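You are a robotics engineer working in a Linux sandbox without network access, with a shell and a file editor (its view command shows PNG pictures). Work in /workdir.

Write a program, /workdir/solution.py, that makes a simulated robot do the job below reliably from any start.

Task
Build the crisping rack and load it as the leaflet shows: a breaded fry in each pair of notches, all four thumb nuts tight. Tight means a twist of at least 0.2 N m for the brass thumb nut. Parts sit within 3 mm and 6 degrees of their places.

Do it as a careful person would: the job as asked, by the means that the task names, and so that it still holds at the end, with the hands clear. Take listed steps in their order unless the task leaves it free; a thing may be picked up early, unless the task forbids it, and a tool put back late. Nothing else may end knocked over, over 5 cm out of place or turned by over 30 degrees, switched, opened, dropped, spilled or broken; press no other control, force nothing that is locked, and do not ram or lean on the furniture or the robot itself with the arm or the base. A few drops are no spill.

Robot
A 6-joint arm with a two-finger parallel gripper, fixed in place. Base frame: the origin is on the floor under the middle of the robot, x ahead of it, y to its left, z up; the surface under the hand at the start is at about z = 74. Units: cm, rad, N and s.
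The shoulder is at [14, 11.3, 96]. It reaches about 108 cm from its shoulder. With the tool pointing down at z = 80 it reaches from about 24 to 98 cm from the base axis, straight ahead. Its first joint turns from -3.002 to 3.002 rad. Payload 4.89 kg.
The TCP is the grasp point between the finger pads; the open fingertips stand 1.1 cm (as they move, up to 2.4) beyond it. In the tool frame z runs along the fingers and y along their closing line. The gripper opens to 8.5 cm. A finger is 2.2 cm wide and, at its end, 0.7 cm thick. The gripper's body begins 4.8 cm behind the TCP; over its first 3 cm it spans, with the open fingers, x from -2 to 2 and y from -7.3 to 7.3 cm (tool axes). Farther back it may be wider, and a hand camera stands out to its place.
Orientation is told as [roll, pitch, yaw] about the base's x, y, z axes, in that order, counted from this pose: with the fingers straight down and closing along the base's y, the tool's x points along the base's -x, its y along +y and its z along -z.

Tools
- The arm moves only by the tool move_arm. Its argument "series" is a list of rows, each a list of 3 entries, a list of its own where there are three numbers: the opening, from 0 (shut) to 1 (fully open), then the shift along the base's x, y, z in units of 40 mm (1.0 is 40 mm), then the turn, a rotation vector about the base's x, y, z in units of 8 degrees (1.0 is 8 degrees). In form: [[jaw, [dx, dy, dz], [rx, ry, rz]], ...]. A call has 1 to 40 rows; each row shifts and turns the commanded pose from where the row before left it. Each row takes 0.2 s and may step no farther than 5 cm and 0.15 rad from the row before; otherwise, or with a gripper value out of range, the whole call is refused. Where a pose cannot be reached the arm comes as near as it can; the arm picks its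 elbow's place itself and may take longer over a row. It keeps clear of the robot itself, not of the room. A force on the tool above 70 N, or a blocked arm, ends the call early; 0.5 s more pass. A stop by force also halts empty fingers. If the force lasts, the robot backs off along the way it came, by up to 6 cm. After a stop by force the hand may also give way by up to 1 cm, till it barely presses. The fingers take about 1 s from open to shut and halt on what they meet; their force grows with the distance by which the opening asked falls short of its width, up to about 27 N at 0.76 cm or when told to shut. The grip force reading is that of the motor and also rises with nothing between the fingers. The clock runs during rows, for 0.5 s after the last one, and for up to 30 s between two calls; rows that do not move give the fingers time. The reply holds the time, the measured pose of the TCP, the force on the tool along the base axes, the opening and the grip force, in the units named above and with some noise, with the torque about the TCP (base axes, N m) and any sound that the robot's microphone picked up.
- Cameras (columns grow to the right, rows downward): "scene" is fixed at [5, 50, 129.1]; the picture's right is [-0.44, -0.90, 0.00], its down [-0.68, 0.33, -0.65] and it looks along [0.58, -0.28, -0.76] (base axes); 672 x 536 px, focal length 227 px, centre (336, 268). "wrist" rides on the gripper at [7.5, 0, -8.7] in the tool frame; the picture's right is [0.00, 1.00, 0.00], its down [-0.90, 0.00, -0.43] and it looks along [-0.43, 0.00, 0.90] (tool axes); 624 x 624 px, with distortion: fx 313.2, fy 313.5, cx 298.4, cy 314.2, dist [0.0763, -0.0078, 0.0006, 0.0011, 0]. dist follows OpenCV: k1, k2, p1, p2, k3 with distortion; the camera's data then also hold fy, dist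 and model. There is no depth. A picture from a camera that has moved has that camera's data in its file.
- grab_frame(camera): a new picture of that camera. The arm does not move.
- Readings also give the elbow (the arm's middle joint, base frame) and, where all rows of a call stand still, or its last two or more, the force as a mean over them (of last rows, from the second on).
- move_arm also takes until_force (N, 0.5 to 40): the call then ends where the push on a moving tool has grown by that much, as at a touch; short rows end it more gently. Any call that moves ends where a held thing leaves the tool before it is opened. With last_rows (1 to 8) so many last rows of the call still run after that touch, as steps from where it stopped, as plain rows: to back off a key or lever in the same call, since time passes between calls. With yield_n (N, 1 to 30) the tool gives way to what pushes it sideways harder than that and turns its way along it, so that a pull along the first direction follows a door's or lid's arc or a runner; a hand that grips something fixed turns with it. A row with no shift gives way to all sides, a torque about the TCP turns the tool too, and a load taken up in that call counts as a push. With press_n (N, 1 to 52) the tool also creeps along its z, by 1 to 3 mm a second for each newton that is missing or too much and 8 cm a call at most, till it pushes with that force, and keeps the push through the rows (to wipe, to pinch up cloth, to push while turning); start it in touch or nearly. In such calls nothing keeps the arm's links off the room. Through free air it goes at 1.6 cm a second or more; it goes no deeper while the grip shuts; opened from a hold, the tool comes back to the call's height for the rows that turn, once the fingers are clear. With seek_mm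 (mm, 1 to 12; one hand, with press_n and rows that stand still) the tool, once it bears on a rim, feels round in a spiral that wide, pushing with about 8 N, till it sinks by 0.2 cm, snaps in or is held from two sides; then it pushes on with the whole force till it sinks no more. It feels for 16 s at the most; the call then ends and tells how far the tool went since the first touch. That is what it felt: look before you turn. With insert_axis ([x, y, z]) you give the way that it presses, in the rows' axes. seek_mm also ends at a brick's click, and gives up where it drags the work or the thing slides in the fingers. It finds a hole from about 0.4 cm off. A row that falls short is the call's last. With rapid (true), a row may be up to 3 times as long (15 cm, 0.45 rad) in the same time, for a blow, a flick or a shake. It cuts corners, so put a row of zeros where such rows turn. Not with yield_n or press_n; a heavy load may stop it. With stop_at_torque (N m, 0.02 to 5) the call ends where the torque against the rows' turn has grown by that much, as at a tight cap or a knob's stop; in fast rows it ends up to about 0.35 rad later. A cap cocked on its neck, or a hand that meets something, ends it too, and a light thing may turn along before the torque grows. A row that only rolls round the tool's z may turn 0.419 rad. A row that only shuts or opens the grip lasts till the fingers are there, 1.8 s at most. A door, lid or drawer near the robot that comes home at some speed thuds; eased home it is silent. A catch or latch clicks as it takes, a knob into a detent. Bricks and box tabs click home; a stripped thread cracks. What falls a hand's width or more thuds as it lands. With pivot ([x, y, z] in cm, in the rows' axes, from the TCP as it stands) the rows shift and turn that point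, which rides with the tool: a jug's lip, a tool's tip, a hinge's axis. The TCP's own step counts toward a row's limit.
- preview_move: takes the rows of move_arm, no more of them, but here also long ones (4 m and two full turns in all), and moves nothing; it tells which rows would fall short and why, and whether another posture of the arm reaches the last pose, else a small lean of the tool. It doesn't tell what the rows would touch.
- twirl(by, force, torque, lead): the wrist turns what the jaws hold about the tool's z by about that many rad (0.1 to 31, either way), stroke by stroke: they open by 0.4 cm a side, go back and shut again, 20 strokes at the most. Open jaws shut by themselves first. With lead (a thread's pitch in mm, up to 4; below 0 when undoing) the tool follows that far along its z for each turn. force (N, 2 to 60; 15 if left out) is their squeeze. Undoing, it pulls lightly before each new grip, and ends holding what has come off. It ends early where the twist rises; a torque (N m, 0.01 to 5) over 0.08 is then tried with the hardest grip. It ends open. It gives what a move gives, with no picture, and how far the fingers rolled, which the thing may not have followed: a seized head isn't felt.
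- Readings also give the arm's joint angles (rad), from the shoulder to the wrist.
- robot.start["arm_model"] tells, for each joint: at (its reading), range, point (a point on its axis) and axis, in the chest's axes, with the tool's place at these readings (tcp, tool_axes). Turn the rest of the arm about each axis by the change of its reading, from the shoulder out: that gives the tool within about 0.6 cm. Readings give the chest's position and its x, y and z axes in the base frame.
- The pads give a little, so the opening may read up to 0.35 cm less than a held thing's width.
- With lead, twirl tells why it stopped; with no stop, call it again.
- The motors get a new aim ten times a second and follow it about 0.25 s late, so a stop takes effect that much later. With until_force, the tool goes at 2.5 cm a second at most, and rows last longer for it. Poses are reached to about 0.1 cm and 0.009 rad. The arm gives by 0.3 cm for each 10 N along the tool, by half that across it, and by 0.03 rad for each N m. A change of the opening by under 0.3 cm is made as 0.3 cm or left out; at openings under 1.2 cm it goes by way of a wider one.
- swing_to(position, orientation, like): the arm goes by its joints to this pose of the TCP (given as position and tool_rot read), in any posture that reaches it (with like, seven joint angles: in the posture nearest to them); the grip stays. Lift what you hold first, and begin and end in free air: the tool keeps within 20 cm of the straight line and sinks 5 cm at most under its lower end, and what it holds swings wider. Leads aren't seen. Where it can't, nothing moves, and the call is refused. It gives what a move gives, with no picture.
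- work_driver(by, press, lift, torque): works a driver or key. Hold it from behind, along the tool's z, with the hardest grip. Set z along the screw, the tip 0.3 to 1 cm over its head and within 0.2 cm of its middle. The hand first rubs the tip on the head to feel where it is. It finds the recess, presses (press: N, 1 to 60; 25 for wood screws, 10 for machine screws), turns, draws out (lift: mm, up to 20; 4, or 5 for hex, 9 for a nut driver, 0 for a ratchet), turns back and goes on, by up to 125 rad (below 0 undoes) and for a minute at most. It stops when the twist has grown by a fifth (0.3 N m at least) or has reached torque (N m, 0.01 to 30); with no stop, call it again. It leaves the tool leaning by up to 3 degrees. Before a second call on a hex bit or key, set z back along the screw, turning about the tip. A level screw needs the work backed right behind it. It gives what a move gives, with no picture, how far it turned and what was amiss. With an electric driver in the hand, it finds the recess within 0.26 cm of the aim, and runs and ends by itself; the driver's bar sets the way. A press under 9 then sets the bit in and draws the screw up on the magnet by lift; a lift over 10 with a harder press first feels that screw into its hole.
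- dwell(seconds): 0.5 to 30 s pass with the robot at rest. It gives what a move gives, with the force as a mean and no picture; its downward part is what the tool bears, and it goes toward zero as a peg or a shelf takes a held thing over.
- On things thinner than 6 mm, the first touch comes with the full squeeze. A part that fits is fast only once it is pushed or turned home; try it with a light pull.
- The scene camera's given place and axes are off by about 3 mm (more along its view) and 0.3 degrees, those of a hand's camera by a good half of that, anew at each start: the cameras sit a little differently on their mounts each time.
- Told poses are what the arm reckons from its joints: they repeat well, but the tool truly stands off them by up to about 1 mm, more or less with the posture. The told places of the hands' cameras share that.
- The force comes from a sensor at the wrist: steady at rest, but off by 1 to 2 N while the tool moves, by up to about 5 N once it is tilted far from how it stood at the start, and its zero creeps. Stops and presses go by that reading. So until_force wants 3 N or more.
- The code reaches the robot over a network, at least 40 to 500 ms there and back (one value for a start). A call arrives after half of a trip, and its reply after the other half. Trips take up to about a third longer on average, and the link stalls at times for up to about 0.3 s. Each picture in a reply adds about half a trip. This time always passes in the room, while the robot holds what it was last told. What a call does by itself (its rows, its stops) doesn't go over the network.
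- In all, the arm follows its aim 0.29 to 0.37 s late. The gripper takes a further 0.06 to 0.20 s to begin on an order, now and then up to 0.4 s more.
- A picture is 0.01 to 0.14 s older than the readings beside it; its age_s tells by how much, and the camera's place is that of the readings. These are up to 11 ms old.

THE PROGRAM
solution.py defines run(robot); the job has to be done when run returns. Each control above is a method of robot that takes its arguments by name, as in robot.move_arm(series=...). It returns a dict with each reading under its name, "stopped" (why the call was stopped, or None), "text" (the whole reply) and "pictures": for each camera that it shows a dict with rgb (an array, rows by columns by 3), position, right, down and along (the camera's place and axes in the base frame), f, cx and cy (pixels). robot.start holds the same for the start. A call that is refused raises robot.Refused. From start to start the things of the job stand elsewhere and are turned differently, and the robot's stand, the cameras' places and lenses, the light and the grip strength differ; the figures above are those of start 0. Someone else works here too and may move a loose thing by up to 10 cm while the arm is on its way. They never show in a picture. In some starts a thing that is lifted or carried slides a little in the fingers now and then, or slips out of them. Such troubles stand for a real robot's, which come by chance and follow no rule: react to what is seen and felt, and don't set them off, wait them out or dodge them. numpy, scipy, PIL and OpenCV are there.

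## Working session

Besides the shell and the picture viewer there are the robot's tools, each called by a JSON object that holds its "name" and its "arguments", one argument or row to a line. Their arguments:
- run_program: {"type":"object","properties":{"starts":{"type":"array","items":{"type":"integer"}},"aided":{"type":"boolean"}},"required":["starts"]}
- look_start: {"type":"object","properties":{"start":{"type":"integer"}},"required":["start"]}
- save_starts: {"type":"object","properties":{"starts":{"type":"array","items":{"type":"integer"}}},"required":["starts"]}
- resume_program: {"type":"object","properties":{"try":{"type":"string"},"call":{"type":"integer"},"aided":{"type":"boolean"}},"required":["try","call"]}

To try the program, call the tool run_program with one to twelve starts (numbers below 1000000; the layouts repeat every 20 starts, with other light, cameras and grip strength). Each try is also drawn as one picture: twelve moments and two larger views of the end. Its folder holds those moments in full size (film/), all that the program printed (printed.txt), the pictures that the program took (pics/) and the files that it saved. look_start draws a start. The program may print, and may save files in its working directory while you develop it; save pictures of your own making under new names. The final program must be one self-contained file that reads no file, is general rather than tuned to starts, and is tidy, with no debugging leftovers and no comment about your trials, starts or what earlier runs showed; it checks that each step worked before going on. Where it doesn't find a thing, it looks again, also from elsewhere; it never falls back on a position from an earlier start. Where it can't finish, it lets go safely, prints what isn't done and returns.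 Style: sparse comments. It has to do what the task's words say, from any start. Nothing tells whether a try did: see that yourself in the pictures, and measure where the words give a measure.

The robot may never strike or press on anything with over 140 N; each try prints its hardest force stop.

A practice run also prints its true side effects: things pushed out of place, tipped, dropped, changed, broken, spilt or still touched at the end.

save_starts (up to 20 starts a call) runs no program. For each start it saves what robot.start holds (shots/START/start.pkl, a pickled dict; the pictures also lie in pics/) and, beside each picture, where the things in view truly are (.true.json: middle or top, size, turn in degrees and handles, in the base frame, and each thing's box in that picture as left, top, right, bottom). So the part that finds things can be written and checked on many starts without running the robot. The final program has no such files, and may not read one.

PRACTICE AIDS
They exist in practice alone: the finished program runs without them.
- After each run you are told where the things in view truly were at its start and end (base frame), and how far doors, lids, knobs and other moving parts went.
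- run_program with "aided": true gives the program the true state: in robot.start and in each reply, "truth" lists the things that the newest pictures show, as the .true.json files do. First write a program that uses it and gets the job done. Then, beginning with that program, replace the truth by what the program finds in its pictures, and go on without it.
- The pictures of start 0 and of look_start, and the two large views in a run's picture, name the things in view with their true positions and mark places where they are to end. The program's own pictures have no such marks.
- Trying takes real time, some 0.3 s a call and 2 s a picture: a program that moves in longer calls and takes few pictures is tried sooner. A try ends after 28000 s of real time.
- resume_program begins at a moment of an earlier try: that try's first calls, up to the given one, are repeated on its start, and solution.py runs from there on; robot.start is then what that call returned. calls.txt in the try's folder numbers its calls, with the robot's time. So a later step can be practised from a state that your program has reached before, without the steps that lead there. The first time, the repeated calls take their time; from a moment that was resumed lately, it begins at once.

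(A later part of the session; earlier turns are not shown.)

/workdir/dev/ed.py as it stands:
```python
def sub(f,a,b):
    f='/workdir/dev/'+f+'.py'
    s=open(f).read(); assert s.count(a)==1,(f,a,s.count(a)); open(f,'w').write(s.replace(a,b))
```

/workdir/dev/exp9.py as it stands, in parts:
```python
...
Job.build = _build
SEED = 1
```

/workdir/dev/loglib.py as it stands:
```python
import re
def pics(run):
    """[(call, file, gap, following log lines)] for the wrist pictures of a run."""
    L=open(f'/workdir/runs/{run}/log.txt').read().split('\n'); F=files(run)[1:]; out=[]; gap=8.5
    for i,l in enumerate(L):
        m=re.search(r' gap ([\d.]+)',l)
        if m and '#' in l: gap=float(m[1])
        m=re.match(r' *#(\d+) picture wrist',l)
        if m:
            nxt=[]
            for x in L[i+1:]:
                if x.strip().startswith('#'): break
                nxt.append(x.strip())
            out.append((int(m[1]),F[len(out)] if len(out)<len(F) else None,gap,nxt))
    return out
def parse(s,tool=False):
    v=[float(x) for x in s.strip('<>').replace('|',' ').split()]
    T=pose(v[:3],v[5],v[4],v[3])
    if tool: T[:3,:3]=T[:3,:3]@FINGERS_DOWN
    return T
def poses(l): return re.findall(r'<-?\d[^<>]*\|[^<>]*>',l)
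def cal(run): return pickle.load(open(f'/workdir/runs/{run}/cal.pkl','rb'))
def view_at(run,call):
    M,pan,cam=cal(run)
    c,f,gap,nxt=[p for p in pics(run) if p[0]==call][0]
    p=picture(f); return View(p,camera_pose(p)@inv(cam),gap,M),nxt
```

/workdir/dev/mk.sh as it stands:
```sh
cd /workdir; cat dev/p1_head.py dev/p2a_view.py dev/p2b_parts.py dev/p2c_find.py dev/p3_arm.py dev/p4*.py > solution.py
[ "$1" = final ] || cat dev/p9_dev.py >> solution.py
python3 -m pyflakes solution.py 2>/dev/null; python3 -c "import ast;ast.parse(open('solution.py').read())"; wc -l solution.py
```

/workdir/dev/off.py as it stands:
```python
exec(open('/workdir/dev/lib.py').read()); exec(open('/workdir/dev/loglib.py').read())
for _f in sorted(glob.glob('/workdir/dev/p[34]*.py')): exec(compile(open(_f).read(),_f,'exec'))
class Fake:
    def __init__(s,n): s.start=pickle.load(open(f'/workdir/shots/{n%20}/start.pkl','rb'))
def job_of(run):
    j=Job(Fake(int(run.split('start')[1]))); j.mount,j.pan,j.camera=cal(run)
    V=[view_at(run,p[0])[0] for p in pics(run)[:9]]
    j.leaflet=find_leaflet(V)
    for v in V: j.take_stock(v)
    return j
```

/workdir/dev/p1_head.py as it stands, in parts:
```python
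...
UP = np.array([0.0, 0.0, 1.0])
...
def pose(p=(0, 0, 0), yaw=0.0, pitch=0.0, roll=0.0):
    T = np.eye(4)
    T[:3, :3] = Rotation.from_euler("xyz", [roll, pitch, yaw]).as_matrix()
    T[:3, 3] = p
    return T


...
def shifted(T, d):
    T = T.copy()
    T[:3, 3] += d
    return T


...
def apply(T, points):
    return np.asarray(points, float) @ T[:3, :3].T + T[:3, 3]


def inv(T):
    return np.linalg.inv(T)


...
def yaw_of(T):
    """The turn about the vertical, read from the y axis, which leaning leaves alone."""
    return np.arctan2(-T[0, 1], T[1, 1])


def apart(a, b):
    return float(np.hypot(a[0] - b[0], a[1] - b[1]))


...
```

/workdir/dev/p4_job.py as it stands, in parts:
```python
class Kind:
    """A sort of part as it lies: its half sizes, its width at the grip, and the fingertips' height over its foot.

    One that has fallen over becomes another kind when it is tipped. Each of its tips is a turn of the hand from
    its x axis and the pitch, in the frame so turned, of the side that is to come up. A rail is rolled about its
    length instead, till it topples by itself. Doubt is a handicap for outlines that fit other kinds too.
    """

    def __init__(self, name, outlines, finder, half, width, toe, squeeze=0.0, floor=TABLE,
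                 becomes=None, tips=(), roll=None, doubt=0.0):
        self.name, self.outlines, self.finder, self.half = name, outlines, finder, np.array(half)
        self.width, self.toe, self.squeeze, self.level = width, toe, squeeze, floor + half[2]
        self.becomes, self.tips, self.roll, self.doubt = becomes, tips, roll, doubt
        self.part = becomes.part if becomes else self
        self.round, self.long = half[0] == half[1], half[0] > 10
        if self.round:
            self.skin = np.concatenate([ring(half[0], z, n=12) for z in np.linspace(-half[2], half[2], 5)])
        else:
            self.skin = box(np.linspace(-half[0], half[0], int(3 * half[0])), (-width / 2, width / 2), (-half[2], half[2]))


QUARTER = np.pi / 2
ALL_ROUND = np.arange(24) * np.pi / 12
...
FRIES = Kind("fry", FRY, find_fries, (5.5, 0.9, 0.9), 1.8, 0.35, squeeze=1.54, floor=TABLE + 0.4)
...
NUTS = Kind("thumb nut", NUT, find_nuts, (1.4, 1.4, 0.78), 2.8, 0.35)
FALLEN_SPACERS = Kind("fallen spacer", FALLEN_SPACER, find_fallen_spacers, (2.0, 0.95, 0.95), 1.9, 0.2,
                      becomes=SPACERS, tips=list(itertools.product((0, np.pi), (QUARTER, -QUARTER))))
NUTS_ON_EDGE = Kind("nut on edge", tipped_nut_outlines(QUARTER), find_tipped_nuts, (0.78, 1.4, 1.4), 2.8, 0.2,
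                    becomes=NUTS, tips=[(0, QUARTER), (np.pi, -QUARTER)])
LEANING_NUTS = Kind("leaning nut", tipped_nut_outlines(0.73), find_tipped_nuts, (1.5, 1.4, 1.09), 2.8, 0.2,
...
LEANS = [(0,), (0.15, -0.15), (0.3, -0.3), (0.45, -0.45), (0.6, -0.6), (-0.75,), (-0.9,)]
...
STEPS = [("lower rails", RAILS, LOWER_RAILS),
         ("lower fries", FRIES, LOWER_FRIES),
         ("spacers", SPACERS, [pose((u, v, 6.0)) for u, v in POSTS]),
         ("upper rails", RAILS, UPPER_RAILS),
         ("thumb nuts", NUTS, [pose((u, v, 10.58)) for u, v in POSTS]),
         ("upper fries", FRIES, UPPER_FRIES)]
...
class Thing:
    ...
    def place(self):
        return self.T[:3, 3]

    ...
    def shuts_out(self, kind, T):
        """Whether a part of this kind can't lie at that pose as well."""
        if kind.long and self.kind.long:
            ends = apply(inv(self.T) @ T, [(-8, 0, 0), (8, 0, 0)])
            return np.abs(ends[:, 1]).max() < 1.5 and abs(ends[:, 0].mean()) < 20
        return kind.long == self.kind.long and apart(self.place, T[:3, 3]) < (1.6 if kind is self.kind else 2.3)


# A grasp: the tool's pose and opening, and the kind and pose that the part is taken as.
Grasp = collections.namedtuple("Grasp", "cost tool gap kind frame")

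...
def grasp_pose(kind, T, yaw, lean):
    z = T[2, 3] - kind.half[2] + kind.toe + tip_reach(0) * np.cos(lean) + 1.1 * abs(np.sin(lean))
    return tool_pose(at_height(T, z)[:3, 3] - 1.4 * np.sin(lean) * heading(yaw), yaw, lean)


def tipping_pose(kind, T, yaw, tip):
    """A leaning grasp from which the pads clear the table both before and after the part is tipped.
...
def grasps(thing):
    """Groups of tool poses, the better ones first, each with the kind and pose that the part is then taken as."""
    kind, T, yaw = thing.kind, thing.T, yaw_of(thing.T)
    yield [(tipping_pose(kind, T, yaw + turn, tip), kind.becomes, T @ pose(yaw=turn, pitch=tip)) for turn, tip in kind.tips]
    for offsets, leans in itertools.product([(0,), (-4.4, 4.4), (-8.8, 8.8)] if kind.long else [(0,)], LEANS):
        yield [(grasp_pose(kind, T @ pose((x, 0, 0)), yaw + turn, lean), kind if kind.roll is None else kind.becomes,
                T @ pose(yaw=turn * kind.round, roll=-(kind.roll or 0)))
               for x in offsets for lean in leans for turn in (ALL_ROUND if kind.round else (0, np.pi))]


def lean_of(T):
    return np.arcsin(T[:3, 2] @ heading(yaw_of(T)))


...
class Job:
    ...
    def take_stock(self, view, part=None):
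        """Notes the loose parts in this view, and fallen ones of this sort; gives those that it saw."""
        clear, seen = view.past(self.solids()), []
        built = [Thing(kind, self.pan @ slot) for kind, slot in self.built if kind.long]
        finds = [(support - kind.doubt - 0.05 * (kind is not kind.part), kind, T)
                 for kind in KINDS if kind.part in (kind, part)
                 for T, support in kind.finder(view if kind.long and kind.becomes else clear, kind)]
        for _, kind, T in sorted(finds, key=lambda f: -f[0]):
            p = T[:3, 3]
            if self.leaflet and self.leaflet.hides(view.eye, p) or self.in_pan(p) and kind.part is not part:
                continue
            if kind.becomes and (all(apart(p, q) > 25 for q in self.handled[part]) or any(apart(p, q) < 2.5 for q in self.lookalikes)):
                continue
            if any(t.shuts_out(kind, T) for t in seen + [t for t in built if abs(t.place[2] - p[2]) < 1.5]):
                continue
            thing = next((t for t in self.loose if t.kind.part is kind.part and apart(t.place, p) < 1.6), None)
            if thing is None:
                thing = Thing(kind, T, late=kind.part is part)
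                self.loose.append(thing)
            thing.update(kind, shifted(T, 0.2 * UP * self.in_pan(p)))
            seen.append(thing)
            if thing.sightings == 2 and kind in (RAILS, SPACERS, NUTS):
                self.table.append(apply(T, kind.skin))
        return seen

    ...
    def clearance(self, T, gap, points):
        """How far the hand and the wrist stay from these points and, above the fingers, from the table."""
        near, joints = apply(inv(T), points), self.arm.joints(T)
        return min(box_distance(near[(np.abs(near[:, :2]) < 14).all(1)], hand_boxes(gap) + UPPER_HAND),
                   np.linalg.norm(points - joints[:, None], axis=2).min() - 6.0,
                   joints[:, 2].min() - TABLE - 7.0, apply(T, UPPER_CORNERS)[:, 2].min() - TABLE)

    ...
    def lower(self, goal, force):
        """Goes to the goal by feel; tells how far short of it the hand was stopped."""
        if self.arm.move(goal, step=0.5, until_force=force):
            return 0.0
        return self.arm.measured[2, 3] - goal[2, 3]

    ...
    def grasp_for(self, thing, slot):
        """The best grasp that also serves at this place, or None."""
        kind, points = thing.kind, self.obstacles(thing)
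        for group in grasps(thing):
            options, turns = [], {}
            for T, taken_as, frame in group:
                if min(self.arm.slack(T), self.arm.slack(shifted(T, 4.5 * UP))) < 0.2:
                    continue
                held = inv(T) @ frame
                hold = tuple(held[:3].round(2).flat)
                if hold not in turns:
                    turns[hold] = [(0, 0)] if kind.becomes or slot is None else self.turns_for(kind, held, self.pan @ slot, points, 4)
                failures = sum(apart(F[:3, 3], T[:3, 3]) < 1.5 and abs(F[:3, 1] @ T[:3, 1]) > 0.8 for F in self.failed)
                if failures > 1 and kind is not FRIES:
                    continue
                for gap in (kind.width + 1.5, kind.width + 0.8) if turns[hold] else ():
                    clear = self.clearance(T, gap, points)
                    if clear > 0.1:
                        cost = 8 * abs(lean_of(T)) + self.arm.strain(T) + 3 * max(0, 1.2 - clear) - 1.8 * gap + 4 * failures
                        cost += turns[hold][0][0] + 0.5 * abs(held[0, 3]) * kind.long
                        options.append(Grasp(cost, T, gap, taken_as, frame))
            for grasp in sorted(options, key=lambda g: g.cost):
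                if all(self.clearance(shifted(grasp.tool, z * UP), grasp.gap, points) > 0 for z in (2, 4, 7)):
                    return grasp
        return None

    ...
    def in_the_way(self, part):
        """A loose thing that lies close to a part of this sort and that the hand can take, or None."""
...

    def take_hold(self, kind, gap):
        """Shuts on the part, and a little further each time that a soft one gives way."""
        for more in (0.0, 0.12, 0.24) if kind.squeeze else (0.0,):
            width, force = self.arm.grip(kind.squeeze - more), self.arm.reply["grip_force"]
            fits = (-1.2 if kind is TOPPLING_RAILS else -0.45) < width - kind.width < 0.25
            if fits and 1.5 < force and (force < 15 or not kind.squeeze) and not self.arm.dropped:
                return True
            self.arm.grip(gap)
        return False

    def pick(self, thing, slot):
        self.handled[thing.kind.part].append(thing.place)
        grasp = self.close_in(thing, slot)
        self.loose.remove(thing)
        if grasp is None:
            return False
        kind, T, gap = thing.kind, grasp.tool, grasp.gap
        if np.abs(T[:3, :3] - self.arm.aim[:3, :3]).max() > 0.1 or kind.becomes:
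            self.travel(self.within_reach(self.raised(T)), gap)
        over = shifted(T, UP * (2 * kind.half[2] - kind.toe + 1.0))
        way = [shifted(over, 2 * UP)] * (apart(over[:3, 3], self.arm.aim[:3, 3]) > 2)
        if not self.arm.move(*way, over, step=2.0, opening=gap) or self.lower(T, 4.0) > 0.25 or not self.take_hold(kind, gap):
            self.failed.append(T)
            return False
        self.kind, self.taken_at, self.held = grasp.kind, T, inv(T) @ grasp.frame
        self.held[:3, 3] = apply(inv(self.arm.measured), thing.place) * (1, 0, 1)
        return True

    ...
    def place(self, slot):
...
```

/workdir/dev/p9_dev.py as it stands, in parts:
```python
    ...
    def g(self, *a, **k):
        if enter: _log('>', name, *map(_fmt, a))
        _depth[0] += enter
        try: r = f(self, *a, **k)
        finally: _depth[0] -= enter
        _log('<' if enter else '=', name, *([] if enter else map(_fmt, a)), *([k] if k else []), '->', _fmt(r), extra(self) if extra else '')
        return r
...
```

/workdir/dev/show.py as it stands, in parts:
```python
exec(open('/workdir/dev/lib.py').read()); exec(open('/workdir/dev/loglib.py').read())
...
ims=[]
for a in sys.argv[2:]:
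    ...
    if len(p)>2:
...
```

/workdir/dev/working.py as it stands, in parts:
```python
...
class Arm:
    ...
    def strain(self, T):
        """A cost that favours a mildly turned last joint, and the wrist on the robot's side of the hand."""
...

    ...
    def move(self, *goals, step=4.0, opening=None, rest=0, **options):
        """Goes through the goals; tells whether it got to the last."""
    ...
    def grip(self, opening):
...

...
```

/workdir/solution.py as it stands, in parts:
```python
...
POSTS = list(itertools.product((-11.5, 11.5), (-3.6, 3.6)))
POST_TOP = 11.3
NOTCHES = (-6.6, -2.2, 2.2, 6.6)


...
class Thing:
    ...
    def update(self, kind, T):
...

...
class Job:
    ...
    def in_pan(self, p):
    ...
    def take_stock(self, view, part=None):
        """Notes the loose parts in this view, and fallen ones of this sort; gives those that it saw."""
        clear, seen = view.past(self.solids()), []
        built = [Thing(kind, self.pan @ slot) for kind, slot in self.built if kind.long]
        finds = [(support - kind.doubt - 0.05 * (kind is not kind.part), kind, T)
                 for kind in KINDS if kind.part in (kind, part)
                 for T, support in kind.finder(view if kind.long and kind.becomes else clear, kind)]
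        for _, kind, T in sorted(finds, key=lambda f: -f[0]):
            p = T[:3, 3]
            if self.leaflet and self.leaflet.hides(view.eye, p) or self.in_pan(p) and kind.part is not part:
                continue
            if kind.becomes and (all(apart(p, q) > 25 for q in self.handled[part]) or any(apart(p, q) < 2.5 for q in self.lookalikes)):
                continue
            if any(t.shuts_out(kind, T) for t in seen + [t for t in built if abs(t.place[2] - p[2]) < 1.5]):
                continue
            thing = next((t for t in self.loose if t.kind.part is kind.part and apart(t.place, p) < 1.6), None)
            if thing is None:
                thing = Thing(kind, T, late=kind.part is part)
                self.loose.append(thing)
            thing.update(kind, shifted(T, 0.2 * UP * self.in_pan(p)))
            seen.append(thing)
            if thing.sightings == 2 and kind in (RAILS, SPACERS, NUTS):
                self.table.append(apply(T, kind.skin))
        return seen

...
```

```bash
cd /workdir; for s in 1 3 6 7 10 16 19; do echo == $s; grep "^END" runs/029_start$s/log.txt | grep -v "fry<\| rail<\|END spacer" | sed 's/END //; s/|.*//' | tr '\n' ' '; echo; done; grep -n "66\.[0-9]* [34]\.[0-9]* " runs/029_start10/log.txt | cut -c1-220 | head -30
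```

```text
== 1
thumb nut<55.99 15.34 74.78 thumb nut<59.01 4.35 74.78 thumb nut<59.11 10.28 74.78 fallen spacer<55.35 43.07 74.95 thumb nut<47.45 19.28 74.78 nut on edge<93.51 9.55 75.40 
== 3
thumb nut<62.70 15.15 74.78 nut on edge<89.52 12.41 75.40 thumb nut<28.31 46.34 74.78 fallen spacer<51.02 36.06 74.95 nut on edge<49.37 37.95 75.40 thumb nut<55.16 15.71 74.78 nut on edge<85.05 4.98 75.40 
== 6
thumb nut<57.79 21.23 74.78 thumb nut<62.97 19.20 74.78 thumb nut<50.88 28.19 74.78 thumb nut<58.55 28.22 74.78 nut on edge<81.88 16.51 75.40 nut on edge<72.09 7.88 75.40 
== 7
thumb nut<69.95 7.87 74.78 nut on edge<93.78 38.62 75.40 nut on edge<89.39 11.27 75.40 thumb nut<59.08 23.59 74.78 nut on edge<95.05 15.52 75.40 fallen spacer<78.89 41.75 74.95 nut on edge<89.92 -1.53 75.40 nut on edge<86.56 2.81 75.40 nut on edge<90.06 12.02 75.40 thumb nut<64.93 16.73 74.78 nut on edge<100.49 13.11 75.40 
== 10
thumb nut<44.39 16.60 74.78 nut on edge<73.81 1.41 75.40 thumb nut<39.69 49.92 74.78 nut on edge<87.02 -7.69 75.40 nut on edge<81.53 -13.81 75.40 nut on edge<66.46 3.69 75.40 thumb nut<55.97 4.88 74.78 nut on edge<82.28 -4.23 75.40 
== 16
thumb nut<60.34 2.06 74.78 thumb nut<84.63 24.62 74.78 thumb nut<51.69 11.63 74.78 leaning nut<47.37 19.32 75.09 nut on edge<85.27 7.05 75.40 
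== 19
thumb nut<39.98 -44.18 74.78 nut on edge<55.81 -61.23 75.40 nut on edge<41.29 -34.45 75.40 fallen spacer<65.79 -9.54 75.15 thumb nut<39.90 -21.89 74.78 thumb nut<45.74 -40.77 74.78 nut on edge<47.04 -65.57 75.40 
212:  stock 10 of ffffffffrrrrsssstt nut on edge<66.43 3.71 75.40|0.000 0.000 -1.457> nut on edge<44.86 6.93 75.40|0.000 0.000 3.106>
214: = choose thumb nut (<-11.50 -3.60 10.58|0.000 0.000 0.000> <-11.50 3.60 10.58|0.000 0.000 0.000> <11.50 -3.60 10.58|0.000 0.000 0.000> <11.50 3.60 10.58|0.000 0.000 0.000>) -> (nut on edge<66.43 3.71 75.40|0.000 0.0
215: > pick nut on edge<66.43 3.71 75.40|0.000 0.000 -1.457> <-11.50 3.60 10.58|0.000 0.000 0.000>
220:  = examine nut on edge<66.49 3.73 75.40|0.000 0.000 -1.435> -> True 
221:  = close_in nut on edge<66.49 3.73 75.40|0.000 0.000 -1.435> <-11.50 3.60 10.58|0.000 0.000 0.000> -> grasp(-0.83 <66.72 2.03 76.81|-0.000 -0.620 1.707> 4.3 thumb nut) 
231:  stock 8 of ffffffffrrrrsssstt nut on edge<66.47 3.72 75.40|0.000 0.000 -1.445>
263:  stock 9 of ffffffffrrrrssssttt nut on edge<66.41 3.70 75.40|0.000 0.000 -1.451> nut on edge<86.76 -7.26 75.40|0.000 0.000 -0.908>
359: = choose thumb nut (<-11.50 -3.60 10.58|0.000 0.000 0.000> <-11.50 3.60 10.58|0.000 0.000 0.000> <11.50 -3.60 10.58|0.000 0.000 0.000> <11.50 3.60 10.58|0.000 0.000 0.000>) -> (nut on edge<66.41 3.70 75.40|0.000 0.0
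360: > pick nut on edge<66.41 3.70 75.40|0.000 0.000 -1.451> <-11.50 3.60 10.58|0.000 0.000 0.000>
365:  = examine nut on edge<66.50 3.71 75.40|0.000 0.000 -1.442> -> True 
366:  = close_in nut on edge<66.50 3.71 75.40|0.000 0.000 -1.442> <-11.50 3.60 10.58|0.000 0.000 0.000> -> grasp(3.07 <66.73 2.00 76.81|-0.000 -0.620 1.700> 4.3 thumb nut) 
376:  stock 10 of ffffffffrrrrssssttt nut on edge<66.48 3.72 75.40|0.000 0.000 -1.460> nut on edge<81.53 -13.81 75.40|0.000 0.000 -0.904>
378: = choose thumb nut (<-11.50 -3.60 10.58|0.000 0.000 0.000> <-11.50 3.60 10.58|0.000 0.000 0.000> <11.50 -3.60 10.58|0.000 0.000 0.000> <11.50 3.60 10.58|0.000 0.000 0.000>) -> (nut on edge<66.48 3.72 75.40|0.000 0.0
379: > pick nut on edge<66.48 3.72 75.40|0.000 0.000 -1.460> <-11.50 3.60 10.58|0.000 0.000 0.000>
384:  = examine nut on edge<66.50 3.73 75.40|0.000 0.000 -1.432> -> True 
385:  = close_in nut on edge<66.50 3.73 75.40|0.000 0.000 -1.432> <-11.50 3.60 10.58|0.000 0.000 0.000> -> grasp(-7.09 <66.50 3.73 76.62|0.000 0.000 1.709> 4.3 nut on edge) 
389:  = lower <66.50 3.73 76.62|0.000 0.000 1.709> 4.00 -> 0.78 
395:  stock 9 of ffffffffrrrrssssttt nut on edge<66.46 3.72 75.40|0.000 0.000 -1.434>
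397: = choose thumb nut (<-11.50 -3.60 10.58|0.000 0.000 0.000> <-11.50 3.60 10.58|0.000 0.000 0.000> <11.50 -3.60 10.58|0.000 0.000 0.000> <11.50 3.60 10.58|0.000 0.000 0.000>) -> (nut on edge<66.46 3.72 75.40|0.000 0.0
398: > pick nut on edge<66.46 3.72 75.40|0.000 0.000 -1.434> <-11.50 3.60 10.58|0.000 0.000 0.000>
403:  = examine nut on edge<66.50 3.72 75.40|0.000 0.000 -1.432> -> True 
404:  = close_in nut on edge<66.50 3.72 75.40|0.000 0.000 -1.432> <-11.50 3.60 10.58|0.000 0.000 0.000> -> grasp(-3.09 <66.50 3.72 76.62|0.000 0.000 1.709> 4.3 nut on edge) 
408:  = lower <66.50 3.72 76.62|0.000 0.000 1.709> 4.00 -> 0.74 
414:  stock 9 of ffffffffrrrrssssttt nut on edge<66.45 3.72 75.40|0.000 0.000 -1.430>
420:  stock 3 of ffffffffrrrrssssttt nut on edge<66.41 3.60 75.40|0.000 0.000 -1.542>
436:  stock 9 of ffffffffrrrrssssttt nut on edge<66.37 3.69 75.40|0.000 0.000 -1.453> nut on edge<86.67 -7.44 75.40|0.000 0.000 1.860>
442:  stock 3 of ffffffffrrrrssssttt nut on edge<66.44 3.72 75.40|0.000 0.000 -1.415>
465:  stock 9 of ffffffffrrrrssssttt nut on edge<66.41 3.70 75.40|0.000 0.000 -1.438> nut on edge<87.02 -7.69 75.40|0.000 0.000 0.398>
472: stock 9 of ffffffffrrrrssssttt nut on edge<66.46 3.69 75.40|0.000 0.000 -1.435> nut on edge<82.28 -4.23 75.40|0.000 0.000 -0.309>
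495:END nut on edge<66.46 3.69 75.40|0.000 0.000 -1.435>
```

```bash
cd /workdir; sed -n 215,232p runs/029_start10/log.txt | cut -c1-200; c=$(sed -n 215,220p runs/029_start10/log.txt | grep -o "#[0-9]* picture" | tr -dc '0-9\n'); set -- $c; l=$(grep -o "#[0-9]* picture" runs/029_start7/log.txt | tr -dc '0-9\n' | tail -21 | head -1); python3 dev/show.py 3 029_start10:$1 029_start10:$1:66.5,3.7,75.4:70 029_start10:$2:66.5,3.7,75.4:70
```

```text
 > pick nut on edge<66.43 3.71 75.40|0.000 0.000 -1.457> <-11.50 3.60 10.58|0.000 0.000 0.000>
  #102 move_arm 6  t 237.8 [67.94, 3.8, 88.39] [0.003, 0.0, 0.063] F [-0.3, 0.2, 0.5] gap 8.52 0.1 
  #103 picture wrist
  #104 move_arm 15  t 242.3 [66.57, 2.23, 88.39] [0.004, -0.002, -1.537] F [0.0, 0.2, 0.5] gap 8.52 0.1 
  #105 picture wrist
  = examine nut on edge<66.49 3.73 75.40|0.000 0.000 -1.435> -> True 
  = close_in nut on edge<66.49 3.73 75.40|0.000 0.000 -1.435> <-11.50 3.60 10.58|0.000 0.000 0.000> -> grasp(-0.83 <66.72 2.03 76.81|-0.000 -0.620 1.707> 4.3 thumb nut) 
  #106 move_arm 32  t 250.4 [66.85, 1.95, 88.05] [0.0, -0.621, 1.709] F [0.2, -0.5, 0.9] gap 4.28 0.0 
  #107 move_arm 6  t 252.6 [66.83, 1.96, 80.48] [0.002, -0.623, 1.709] F [-0.1, -0.8, 1.1] gap 4.28 0.0 
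  #108 move_arm 8 {'until_force': 4.0} t 255.2 [66.88, 1.95, 77.62] [-0.002, -0.623, 1.709] F [-0.1, -0.7, 1.8] gap 4.28 0.1 stopped in row 8: the force on the tool changed by as much as was asked; th
  = lower <66.72 2.03 76.81|-0.000 -0.620 1.707> 4.00 -> 0.81 
 < pick -> False 
 > search thumb nut
  #109 move_arm 7  t 257.6 [66.81, 1.96, 88.92] [0.0, -0.621, 1.709] F [-0.3, -0.4, 0.6] gap 4.28 0.1 
  #110 move_arm 20  t 262.7 [70.74, 2.1, 94.98] [0.003, -0.002, 0.037] F [-0.1, -0.3, 0.2] gap 8.52 0.0 
  #111 picture wrist
  stock 8 of ffffffffrrrrsssstt nut on edge<66.47 3.72 75.40|0.000 0.000 -1.445>
 < search {'everywhere': False} -> True 
```

View /workdir/dev/a.jpg

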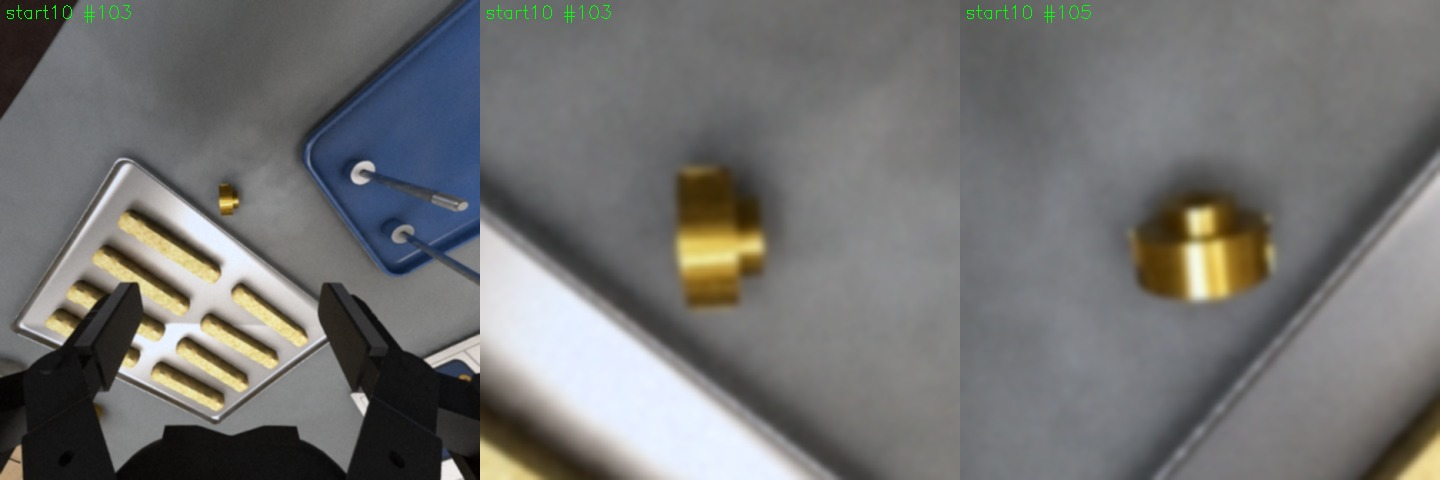

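```bash
cd /workdir; f(){ echo "=== $1"; awk "/DROP/{n++} n==$2" runs/029_start$1/log.txt | grep -v "move_arm" | sed -E 's/\(<-11.50.*\) -> /-> /; s/0.000 0.000 //g; s/ffffffff//; s/<-?11.50 [^>]*>//' | cut -c1-170 | head -$3; }; f 12 3 42; f 1 4 22; f 3 4 20; f 7 4 20; f 19 4 20
```

```text
=== 12
 DROP thumb nut
 > search thumb nut
  #104 picture wrist
  stock 8 of rrrrsssstttt
 < search {'everywhere': True} -> True 
 = choose thumb nut -> (thumb nut<44.98 30.95 74.98|0.000> ) 
 > pick thumb nut<44.98 30.95 74.98|0.000> 
  #106 picture wrist
  stock 1 of rrrrssssttt nut on edge<44.73 30.93 75.60|2.378>
  #109 picture wrist
  #111 picture wrist
  = examine nut on edge<44.73 30.93 75.60|2.378> -> False 
  = close_in nut on edge<44.73 30.93 75.60|2.378>  -> None 
 < pick -> False 
 > search thumb nut
  #113 picture wrist
  stock 3 of rrrrsssstttt
 < search {'everywhere': False} -> True 
 = choose thumb nut -> (thumb nut<44.91 30.91 74.98|0.000> ) 
 > pick thumb nut<44.91 30.91 74.98|0.000> 
  #115 picture wrist
  stock 1 of rrrrsssstttt
  = close_in thumb nut<44.56 31.08 74.98|0.000>  -> grasp(0.80 <45.25 30.69 77.17|0.000 -0.600 2.618> 4.3 thumb nut) 
  = lower <45.25 30.69 77.17|0.000 -0.600 2.618> 4.00 -> 0.50 
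 < pick -> False 
 > search thumb nut
  #122 picture wrist
  stock 4 of rrrrsssstttt
 < search {'everywhere': False} -> True 
 = choose thumb nut -> (thumb nut<44.93 30.92 74.98|0.000> ) 
 > pick thumb nut<44.93 30.92 74.98|0.000> 
  #124 picture wrist
  stock 1 of rrrrsssstttt
  = close_in thumb nut<44.57 31.09 74.98|0.000>  -> grasp(4.77 <45.26 30.69 77.17|0.000 -0.600 2.618> 4.3 thumb nut) 
  = lower <45.26 30.69 77.17|0.000 -0.600 2.618> 4.00 -> 0.40 
 < pick -> False 
 > search thumb nut
  #131 picture wrist
  stock 4 of rrrrsssstttt
 < search {'everywhere': False} -> True 
 = choose thumb nut -> (thumb nut<52.70 6.68 74.78|0.000> ) 
 > pick thumb nut<52.70 6.68 74.78|0.000> 
=== 1
 DROP spacer
 > search spacer
  #195 picture wrist
  stock 5 of rrrrssstttt fallen spacer<55.32 43.16 74.95|1.955>
 < search {'everywhere': True} -> True 
 = choose spacer -> (spacer<61.91 46.20 76.00|0.000> ) 
 > pick spacer<61.91 46.20 76.00|0.000> 
  #197 picture wrist
  stock 3 of rrrrssstttt fallen spacer<55.33 43.16 74.95|1.945>
  = close_in spacer<61.90 46.22 76.00|0.000>  -> grasp(-5.97 <61.90 46.22 77.82|0.524> 3.4 spacer) 
  = lower <61.90 46.22 77.82|0.524> 4.00 -> 0.00 
 < pick -> True 
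 GOT <61.90 46.22 77.82|0.524>
 #202 picture wrist
 TRUE rack spacer [55.4, 43.1, 74.9] 22.0 90
 = see_held view -> True sup 0.89 seen 0.64 held <-0.10 -0.00 1.89|0.000 -0.003 -0.000> at <61.95 46.24 88.47|-0.002 0.001 0.518>
 > put_down
  = lower <53.35 52.15 77.59|0.000 0.003 0.524> 3.50 -> 0.27 
 < put_down -> None 
 > search spacer
  #210 picture wrist
  stock 5 of rrrrssstttt fallen spacer<55.35 43.07 74.95|1.936>
=== 3
 DROP spacer
 > search spacer
  #186 picture wrist
  TRUE rack spacer [51.0, 36.1, 74.9] -146.0 90
  stock 8 of rrrrssstttt fallen spacer<50.95 36.06 74.95|2.140>
 < search {'everywhere': True} -> True 
 = choose spacer -> (spacer<61.17 49.62 76.00|0.000> ) 
 > pick spacer<61.17 49.62 76.00|0.000> 
  #188 picture wrist
  stock 3 of rrrrssstttt fallen spacer<51.02 36.06 74.95|2.159>
  = close_in spacer<61.19 49.64 76.00|0.000>  -> grasp(-5.77 <61.19 49.64 77.82|0.000> 3.4 spacer) 
  = lower <61.19 49.64 77.82|0.000> 4.00 -> 0.00 
 < pick -> True 
 GOT <61.19 49.64 77.82|0.000>
 #193 picture wrist
 TRUE rack spacer [61.1, 49.7, 88.6] 112.0 0
 = see_held view -> True sup 0.96 seen 0.53 held <0.02 0.04 1.77|0.000 -0.003 -0.000> at <61.18 49.70 88.59|0.002 -0.003 0.002>
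 > put_down
  = lower <56.95 44.08 77.47|0.000 0.003 0.524> 3.50 -> 0.33 
 < put_down -> None 
=== 7
 DROP spacer
 > search spacer
  #131 picture wrist
  TRUE rack spacer [78.8, 41.7, 74.9] 30.0 90
  stock 1 of rrrrssstt fallen spacer<78.88 41.75 74.95|2.112>
 < search {'everywhere': True} -> True 
 = choose spacer -> (spacer<53.53 30.17 76.00|0.000> ) 
 > pick spacer<53.53 30.17 76.00|0.000> 
  #133 picture wrist
  stock 1 of rrrrssstt
  = close_in spacer<53.58 30.16 76.00|-0.003>  -> grasp(-5.96 <53.58 30.16 77.82|0.259> 3.4 spacer) 
  = lower <53.58 30.16 77.82|0.259> 4.00 -> 0.00 
 < pick -> True 
 GOT <53.58 30.16 77.82|0.259>
 #138 picture wrist
 TRUE rack spacer [53.5, 30.1, 87.6] 117.0 1
 = see_held view -> True sup 0.94 seen 0.59 held <0.06 0.08 2.52|-0.000 -0.004 0.000> at <53.46 30.20 87.74|0.003 -0.008 0.262>
 > put_down
  = lower <53.58 30.25 78.22|-0.000 0.004 0.524> 3.50 -> 0.41 
 < put_down -> None 
=== 19
 DROP spacer
 > search spacer
  #167 picture wrist
  TRUE rack spacer [65.6, -9.3, 76.7] 176.0 90
  stock 3 of rrrrssstttt fallen spacer<65.79 -9.54 75.15|1.507>
 < search {'everywhere': True} -> True 
 = choose spacer -> (spacer<72.05 8.74 76.00|0.000> ) 
 > pick spacer<72.05 8.74 76.00|0.000> 
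  #169 picture wrist
  stock 3 of rrrrssstttt
  = close_in spacer<72.04 8.74 76.00|0.000>  -> grasp(-5.92 <72.04 8.74 77.82|0.000> 3.4 spacer) 
  = lower <72.04 8.74 77.82|0.000> 4.00 -> 0.00 
 < pick -> True 
 GOT <72.04 8.74 77.82|0.000>
 #174 picture wrist
 = see_held view -> True sup 0.85 seen 0.60 held <-0.01 -0.00 1.76|-0.000 0.004 0.000> at <72.05 8.66 88.51|-0.002 0.002 -0.003>
 > put_down
  = lower <71.88 8.85 77.46|-0.000 -0.004 0.000> 3.50 -> 0.28 
 < put_down -> None 
 > search spacer
```

```bash
cd /workdir; cat > /tmp/e.py <<'E'
exec(open('/workdir/dev/ed.py').read())
sub('p4_job','''becomes=None, tips=(), roll=None, doubt=0.0):''','''becomes=None, tips=(), roll=None, doubt=0.0, length=None):''')
sub('p4_job','''        self.part = becomes.part if becomes else self
''','''        self.grips = [(turn, width) for turn in (ALL_ROUND if half[0] == half[1] else (0, np.pi))]
        self.grips += [(turn, length) for turn in (QUARTER, -QUARTER) if length]
        self.part = becomes.part if becomes else self
''')
sub('p4_job','''    length instead, till it topples by itself. Doubt is a handicap for outlines that fit other kinds too.
''','''    length instead, till it topples by itself. Doubt is a handicap for outlines that fit other kinds too.
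    One with a length may also be taken by its ends.
''')
sub('p4_job','''(QUARTER, -QUARTER))))''','''(QUARTER, -QUARTER))), length=4.0)''')
sub('p4_job','''tips=[(0, QUARTER), (np.pi, -QUARTER)])''','''tips=[(0, QUARTER), (np.pi, -QUARTER)], length=1.56)''')
sub('p4_job','''# A grasp: the tool's pose and opening, and the kind and pose that the part is taken as.
Grasp = collections.namedtuple("Grasp", "cost tool gap kind frame")''','''# A grasp: the tool's pose, the part's width there, the kind and pose that it is taken as, and the fingers' opening.
Grasp = collections.namedtuple("Grasp", "tool width kind frame gap cost", defaults=(None, None))''')
sub('p4_job','''    """Groups of tool poses, the better ones first, each with the kind and pose that the part is then taken as."""
    kind, T, yaw = thing.kind, thing.T, yaw_of(thing.T)
    yield [(tipping_pose(kind, T, yaw + turn, tip), kind.becomes, T @ pose(yaw=turn, pitch=tip)) for turn, tip in kind.tips]
    for offsets, leans in itertools.product([(0,), (-4.4, 4.4), (-8.8, 8.8)] if kind.long else [(0,)], LEANS):
        yield [(grasp_pose(kind, T @ pose((x, 0, 0)), yaw + turn, lean), kind if kind.roll is None else kind.becomes,
                T @ pose(yaw=turn * kind.round, roll=-(kind.roll or 0)))
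               for x in offsets for lean in leans for turn in (ALL_ROUND if kind.round else (0, np.pi))]
''','''    """Groups of grasps, the better ones first."""
    kind, T, yaw = thing.kind, thing.T, yaw_of(thing.T)
    yield [Grasp(tipping_pose(kind, T, yaw + turn, tip), kind.width, kind.becomes, T @ pose(yaw=turn, pitch=tip))
           for turn, tip in kind.tips]
    taken_as, roll = (kind, 0.0) if kind.roll is None else (kind.becomes, kind.roll)
    for offsets, leans in itertools.product([(0,), (-4.4, 4.4), (-8.8, 8.8)] if kind.long else [(0,)], LEANS):
        yield [Grasp(grasp_pose(kind, T @ pose((x, 0, 0)), yaw + turn, lean), width, taken_as,
                     T @ pose(yaw=turn * kind.round, roll=-roll))
               for x in offsets for lean in leans for turn, width in kind.grips]
''')
sub('p4_job','''            for T, taken_as, frame in group:
''','''            for grasp in group:
                T = grasp.tool
''')
sub('p4_job','''                held = inv(T) @ frame
                hold''','''                held = inv(T) @ grasp.frame
                hold''')
sub('p4_job','''                for gap in (kind.width + 1.5, kind.width + 0.8) if turns[hold] else ():
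                    clear = self.clearance(T, gap, points)
                    if clear > 0.1:
                        cost = 8 * abs(lean_of(T)) + self.arm.strain(T) + 3 * max(0, 1.2 - clear) - 1.8 * gap + 4 * failures
                        cost += turns[hold][0][0] + 0.5 * abs(held[0, 3]) * kind.long
                        options.append(Grasp(cost, T, gap, taken_as, frame))
''','''                for play in (1.5, 0.8) if turns[hold] else ():
                    clear = self.clearance(T, grasp.width + play, points)
                    if clear > 0.1:
                        cost = 8 * abs(lean_of(T)) + self.arm.strain(T) + 3 * max(0, 1.2 - clear) - 1.8 * play
                        cost += turns[hold][0][0] + 0.5 * abs(held[0, 3]) * kind.long + 4 * failures
                        options.append(grasp._replace(gap=grasp.width + play, cost=cost))
''')
sub('p4_job','''    def take_hold(self, kind, gap):
        """Shuts on the part, and a little further each time that a soft one gives way."""
''','''    def take_hold(self, kind, grasp):
        """Lowers the fingers and shuts them, a little further each time that a soft part gives way."""
        short = self.lower(grasp.tool, 4.0)
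        if short > 0.25:
            # Where a finger meets something low, a hard part is taken higher up.
            if kind.squeeze or short > kind.half[2] - kind.toe + 0.1:
                return False
            self.arm.move(shifted(self.arm.aim, 0.3 * UP))
''')
sub('p4_job','''< width - kind.width < 0.25''','''< width - grasp.width < 0.25''')
sub('p4_job','''            self.arm.grip(gap)
        return False''','''            self.arm.grip(grasp.gap)
        return False''')
sub('p4_job''','''opening=gap) or self.lower(T, 4.0) > 0.25 or not self.take_hold(kind, gap):''','''opening=gap) or not self.take_hold(kind, grasp):''')
sub('p4_job','''        return kind.long == self.kind.long and apart''','''        if self.kind is FRIES and kind.part is NUTS:
            return (np.abs(apply(inv(self.T), T[:3, 3])[:2]) < (6.0, 1.8)).all()
        return kind.long == self.kind.long and apart''')
sub('p4_job','''            if any(t.shuts_out(kind, T) for t in seen + [t for t in built if abs(t.place[2] - p[2]) < 1.5]):
                continue
''','''            rivals = seen + [t for t in built if abs(t.place[2] - p[2]) < 1.5]
            rivals += [t for t in self.loose if t.kind is FRIES and kind.tips]
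            if any(t.shuts_out(kind, T) for t in rivals):
                continue
''')
E
python3 /tmp/e.py; sh dev/mk.sh; grep -h "TRUE rack spacer\|TRUE thumb\|TRUE brass" runs/029*/log.txt | awk '{print $6,$8}' | sort | uniq -c | sort -k2 | head -30
cat > /tmp/t.py <<'E'
exec(open('/workdir/dev/off.py').read())
for run,T,kind in [('029_start1',pose((55.35,43.07,74.95),1.936),FALLEN_SPACERS),('029_start3',pose((51.02,36.06,74.95),2.159),FALLEN_SPACERS),('029_start7',pose((78.88,41.75,74.95),2.112),FALLEN_SPACERS),('029_start7',pose((93.78,38.62,75.4),1.0),NUTS_ON_EDGE)]:
    j=job_of(run); j.loose=[t for t in j.loose if apart(t.place,T[:3,3])>5 or t.kind.long]
    t=Thing(kind,T); j.loose.append(t); g=j.grasp_for(t,STEPS[2][2][0])
    print(run,g and (g.width,g.gap,g.kind.name,round(g.cost,1),round(lean_of(g.tool),2)), j.in_the_way(kind.part))
E
python3 /tmp/t.py
```

```text
1596 solution.py
     11 74.9] 90
      2 75.4] 90
      8 76.0] 0
      5 76.0] 180
      3 76.5] 0
      1 76.7] 90
      1 87.6] 1
      1 88.3] 0
      1 88.4] 180
      1 88.5] 0
      1 88.5] 180
      3 88.6] 0
      2 88.6] 180
      2 88.8] 0
      1 88.9] 0
029_start1 (4.0, 5.5, 'fallen spacer', np.float64(0.3), np.float64(0.0)) <__main__.Thing object at 0x7f0157a48b90>
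029_start3 None <__main__.Thing object at 0x7f0157798c90>
029_start7 (4.0, 5.5, 'fallen spacer', np.float64(0.3), np.float64(0.0)) None
029_start7 None None
```

```bash
cd /workdir; cat > /tmp/e.py <<'E'
exec(open('/workdir/dev/ed.py').read())
sub('p4_job','''            thing.update(kind, shifted(T, 0.2 * UP * self.in_pan(p)))
''','''            on_floor = self.in_pan(p) and kind.roll is None
            thing.update(kind, shifted(T, on_floor * PAN_FLOOR * (view.eye - p) / (view.eye - p)[2]))
''')
sub('p2b_parts','''POST_TOP = 11.3
''','''POST_TOP = 11.3
PAN_FLOOR = 0.5
''')
E
python3 /tmp/e.py; sh dev/mk.sh; grep -h "TRUE notched" runs/02[78]*/log.txt | awk '$6=="75.4]" && $8=="0"' | head -3;  cat dev/exp9.py | sed 's/SEED = 1/SEED = 1/' >> solution.py
```

```text
1598 solution.py
  TRUE notched rail [52.0, 25.2, 75.4] 154.0 0
```

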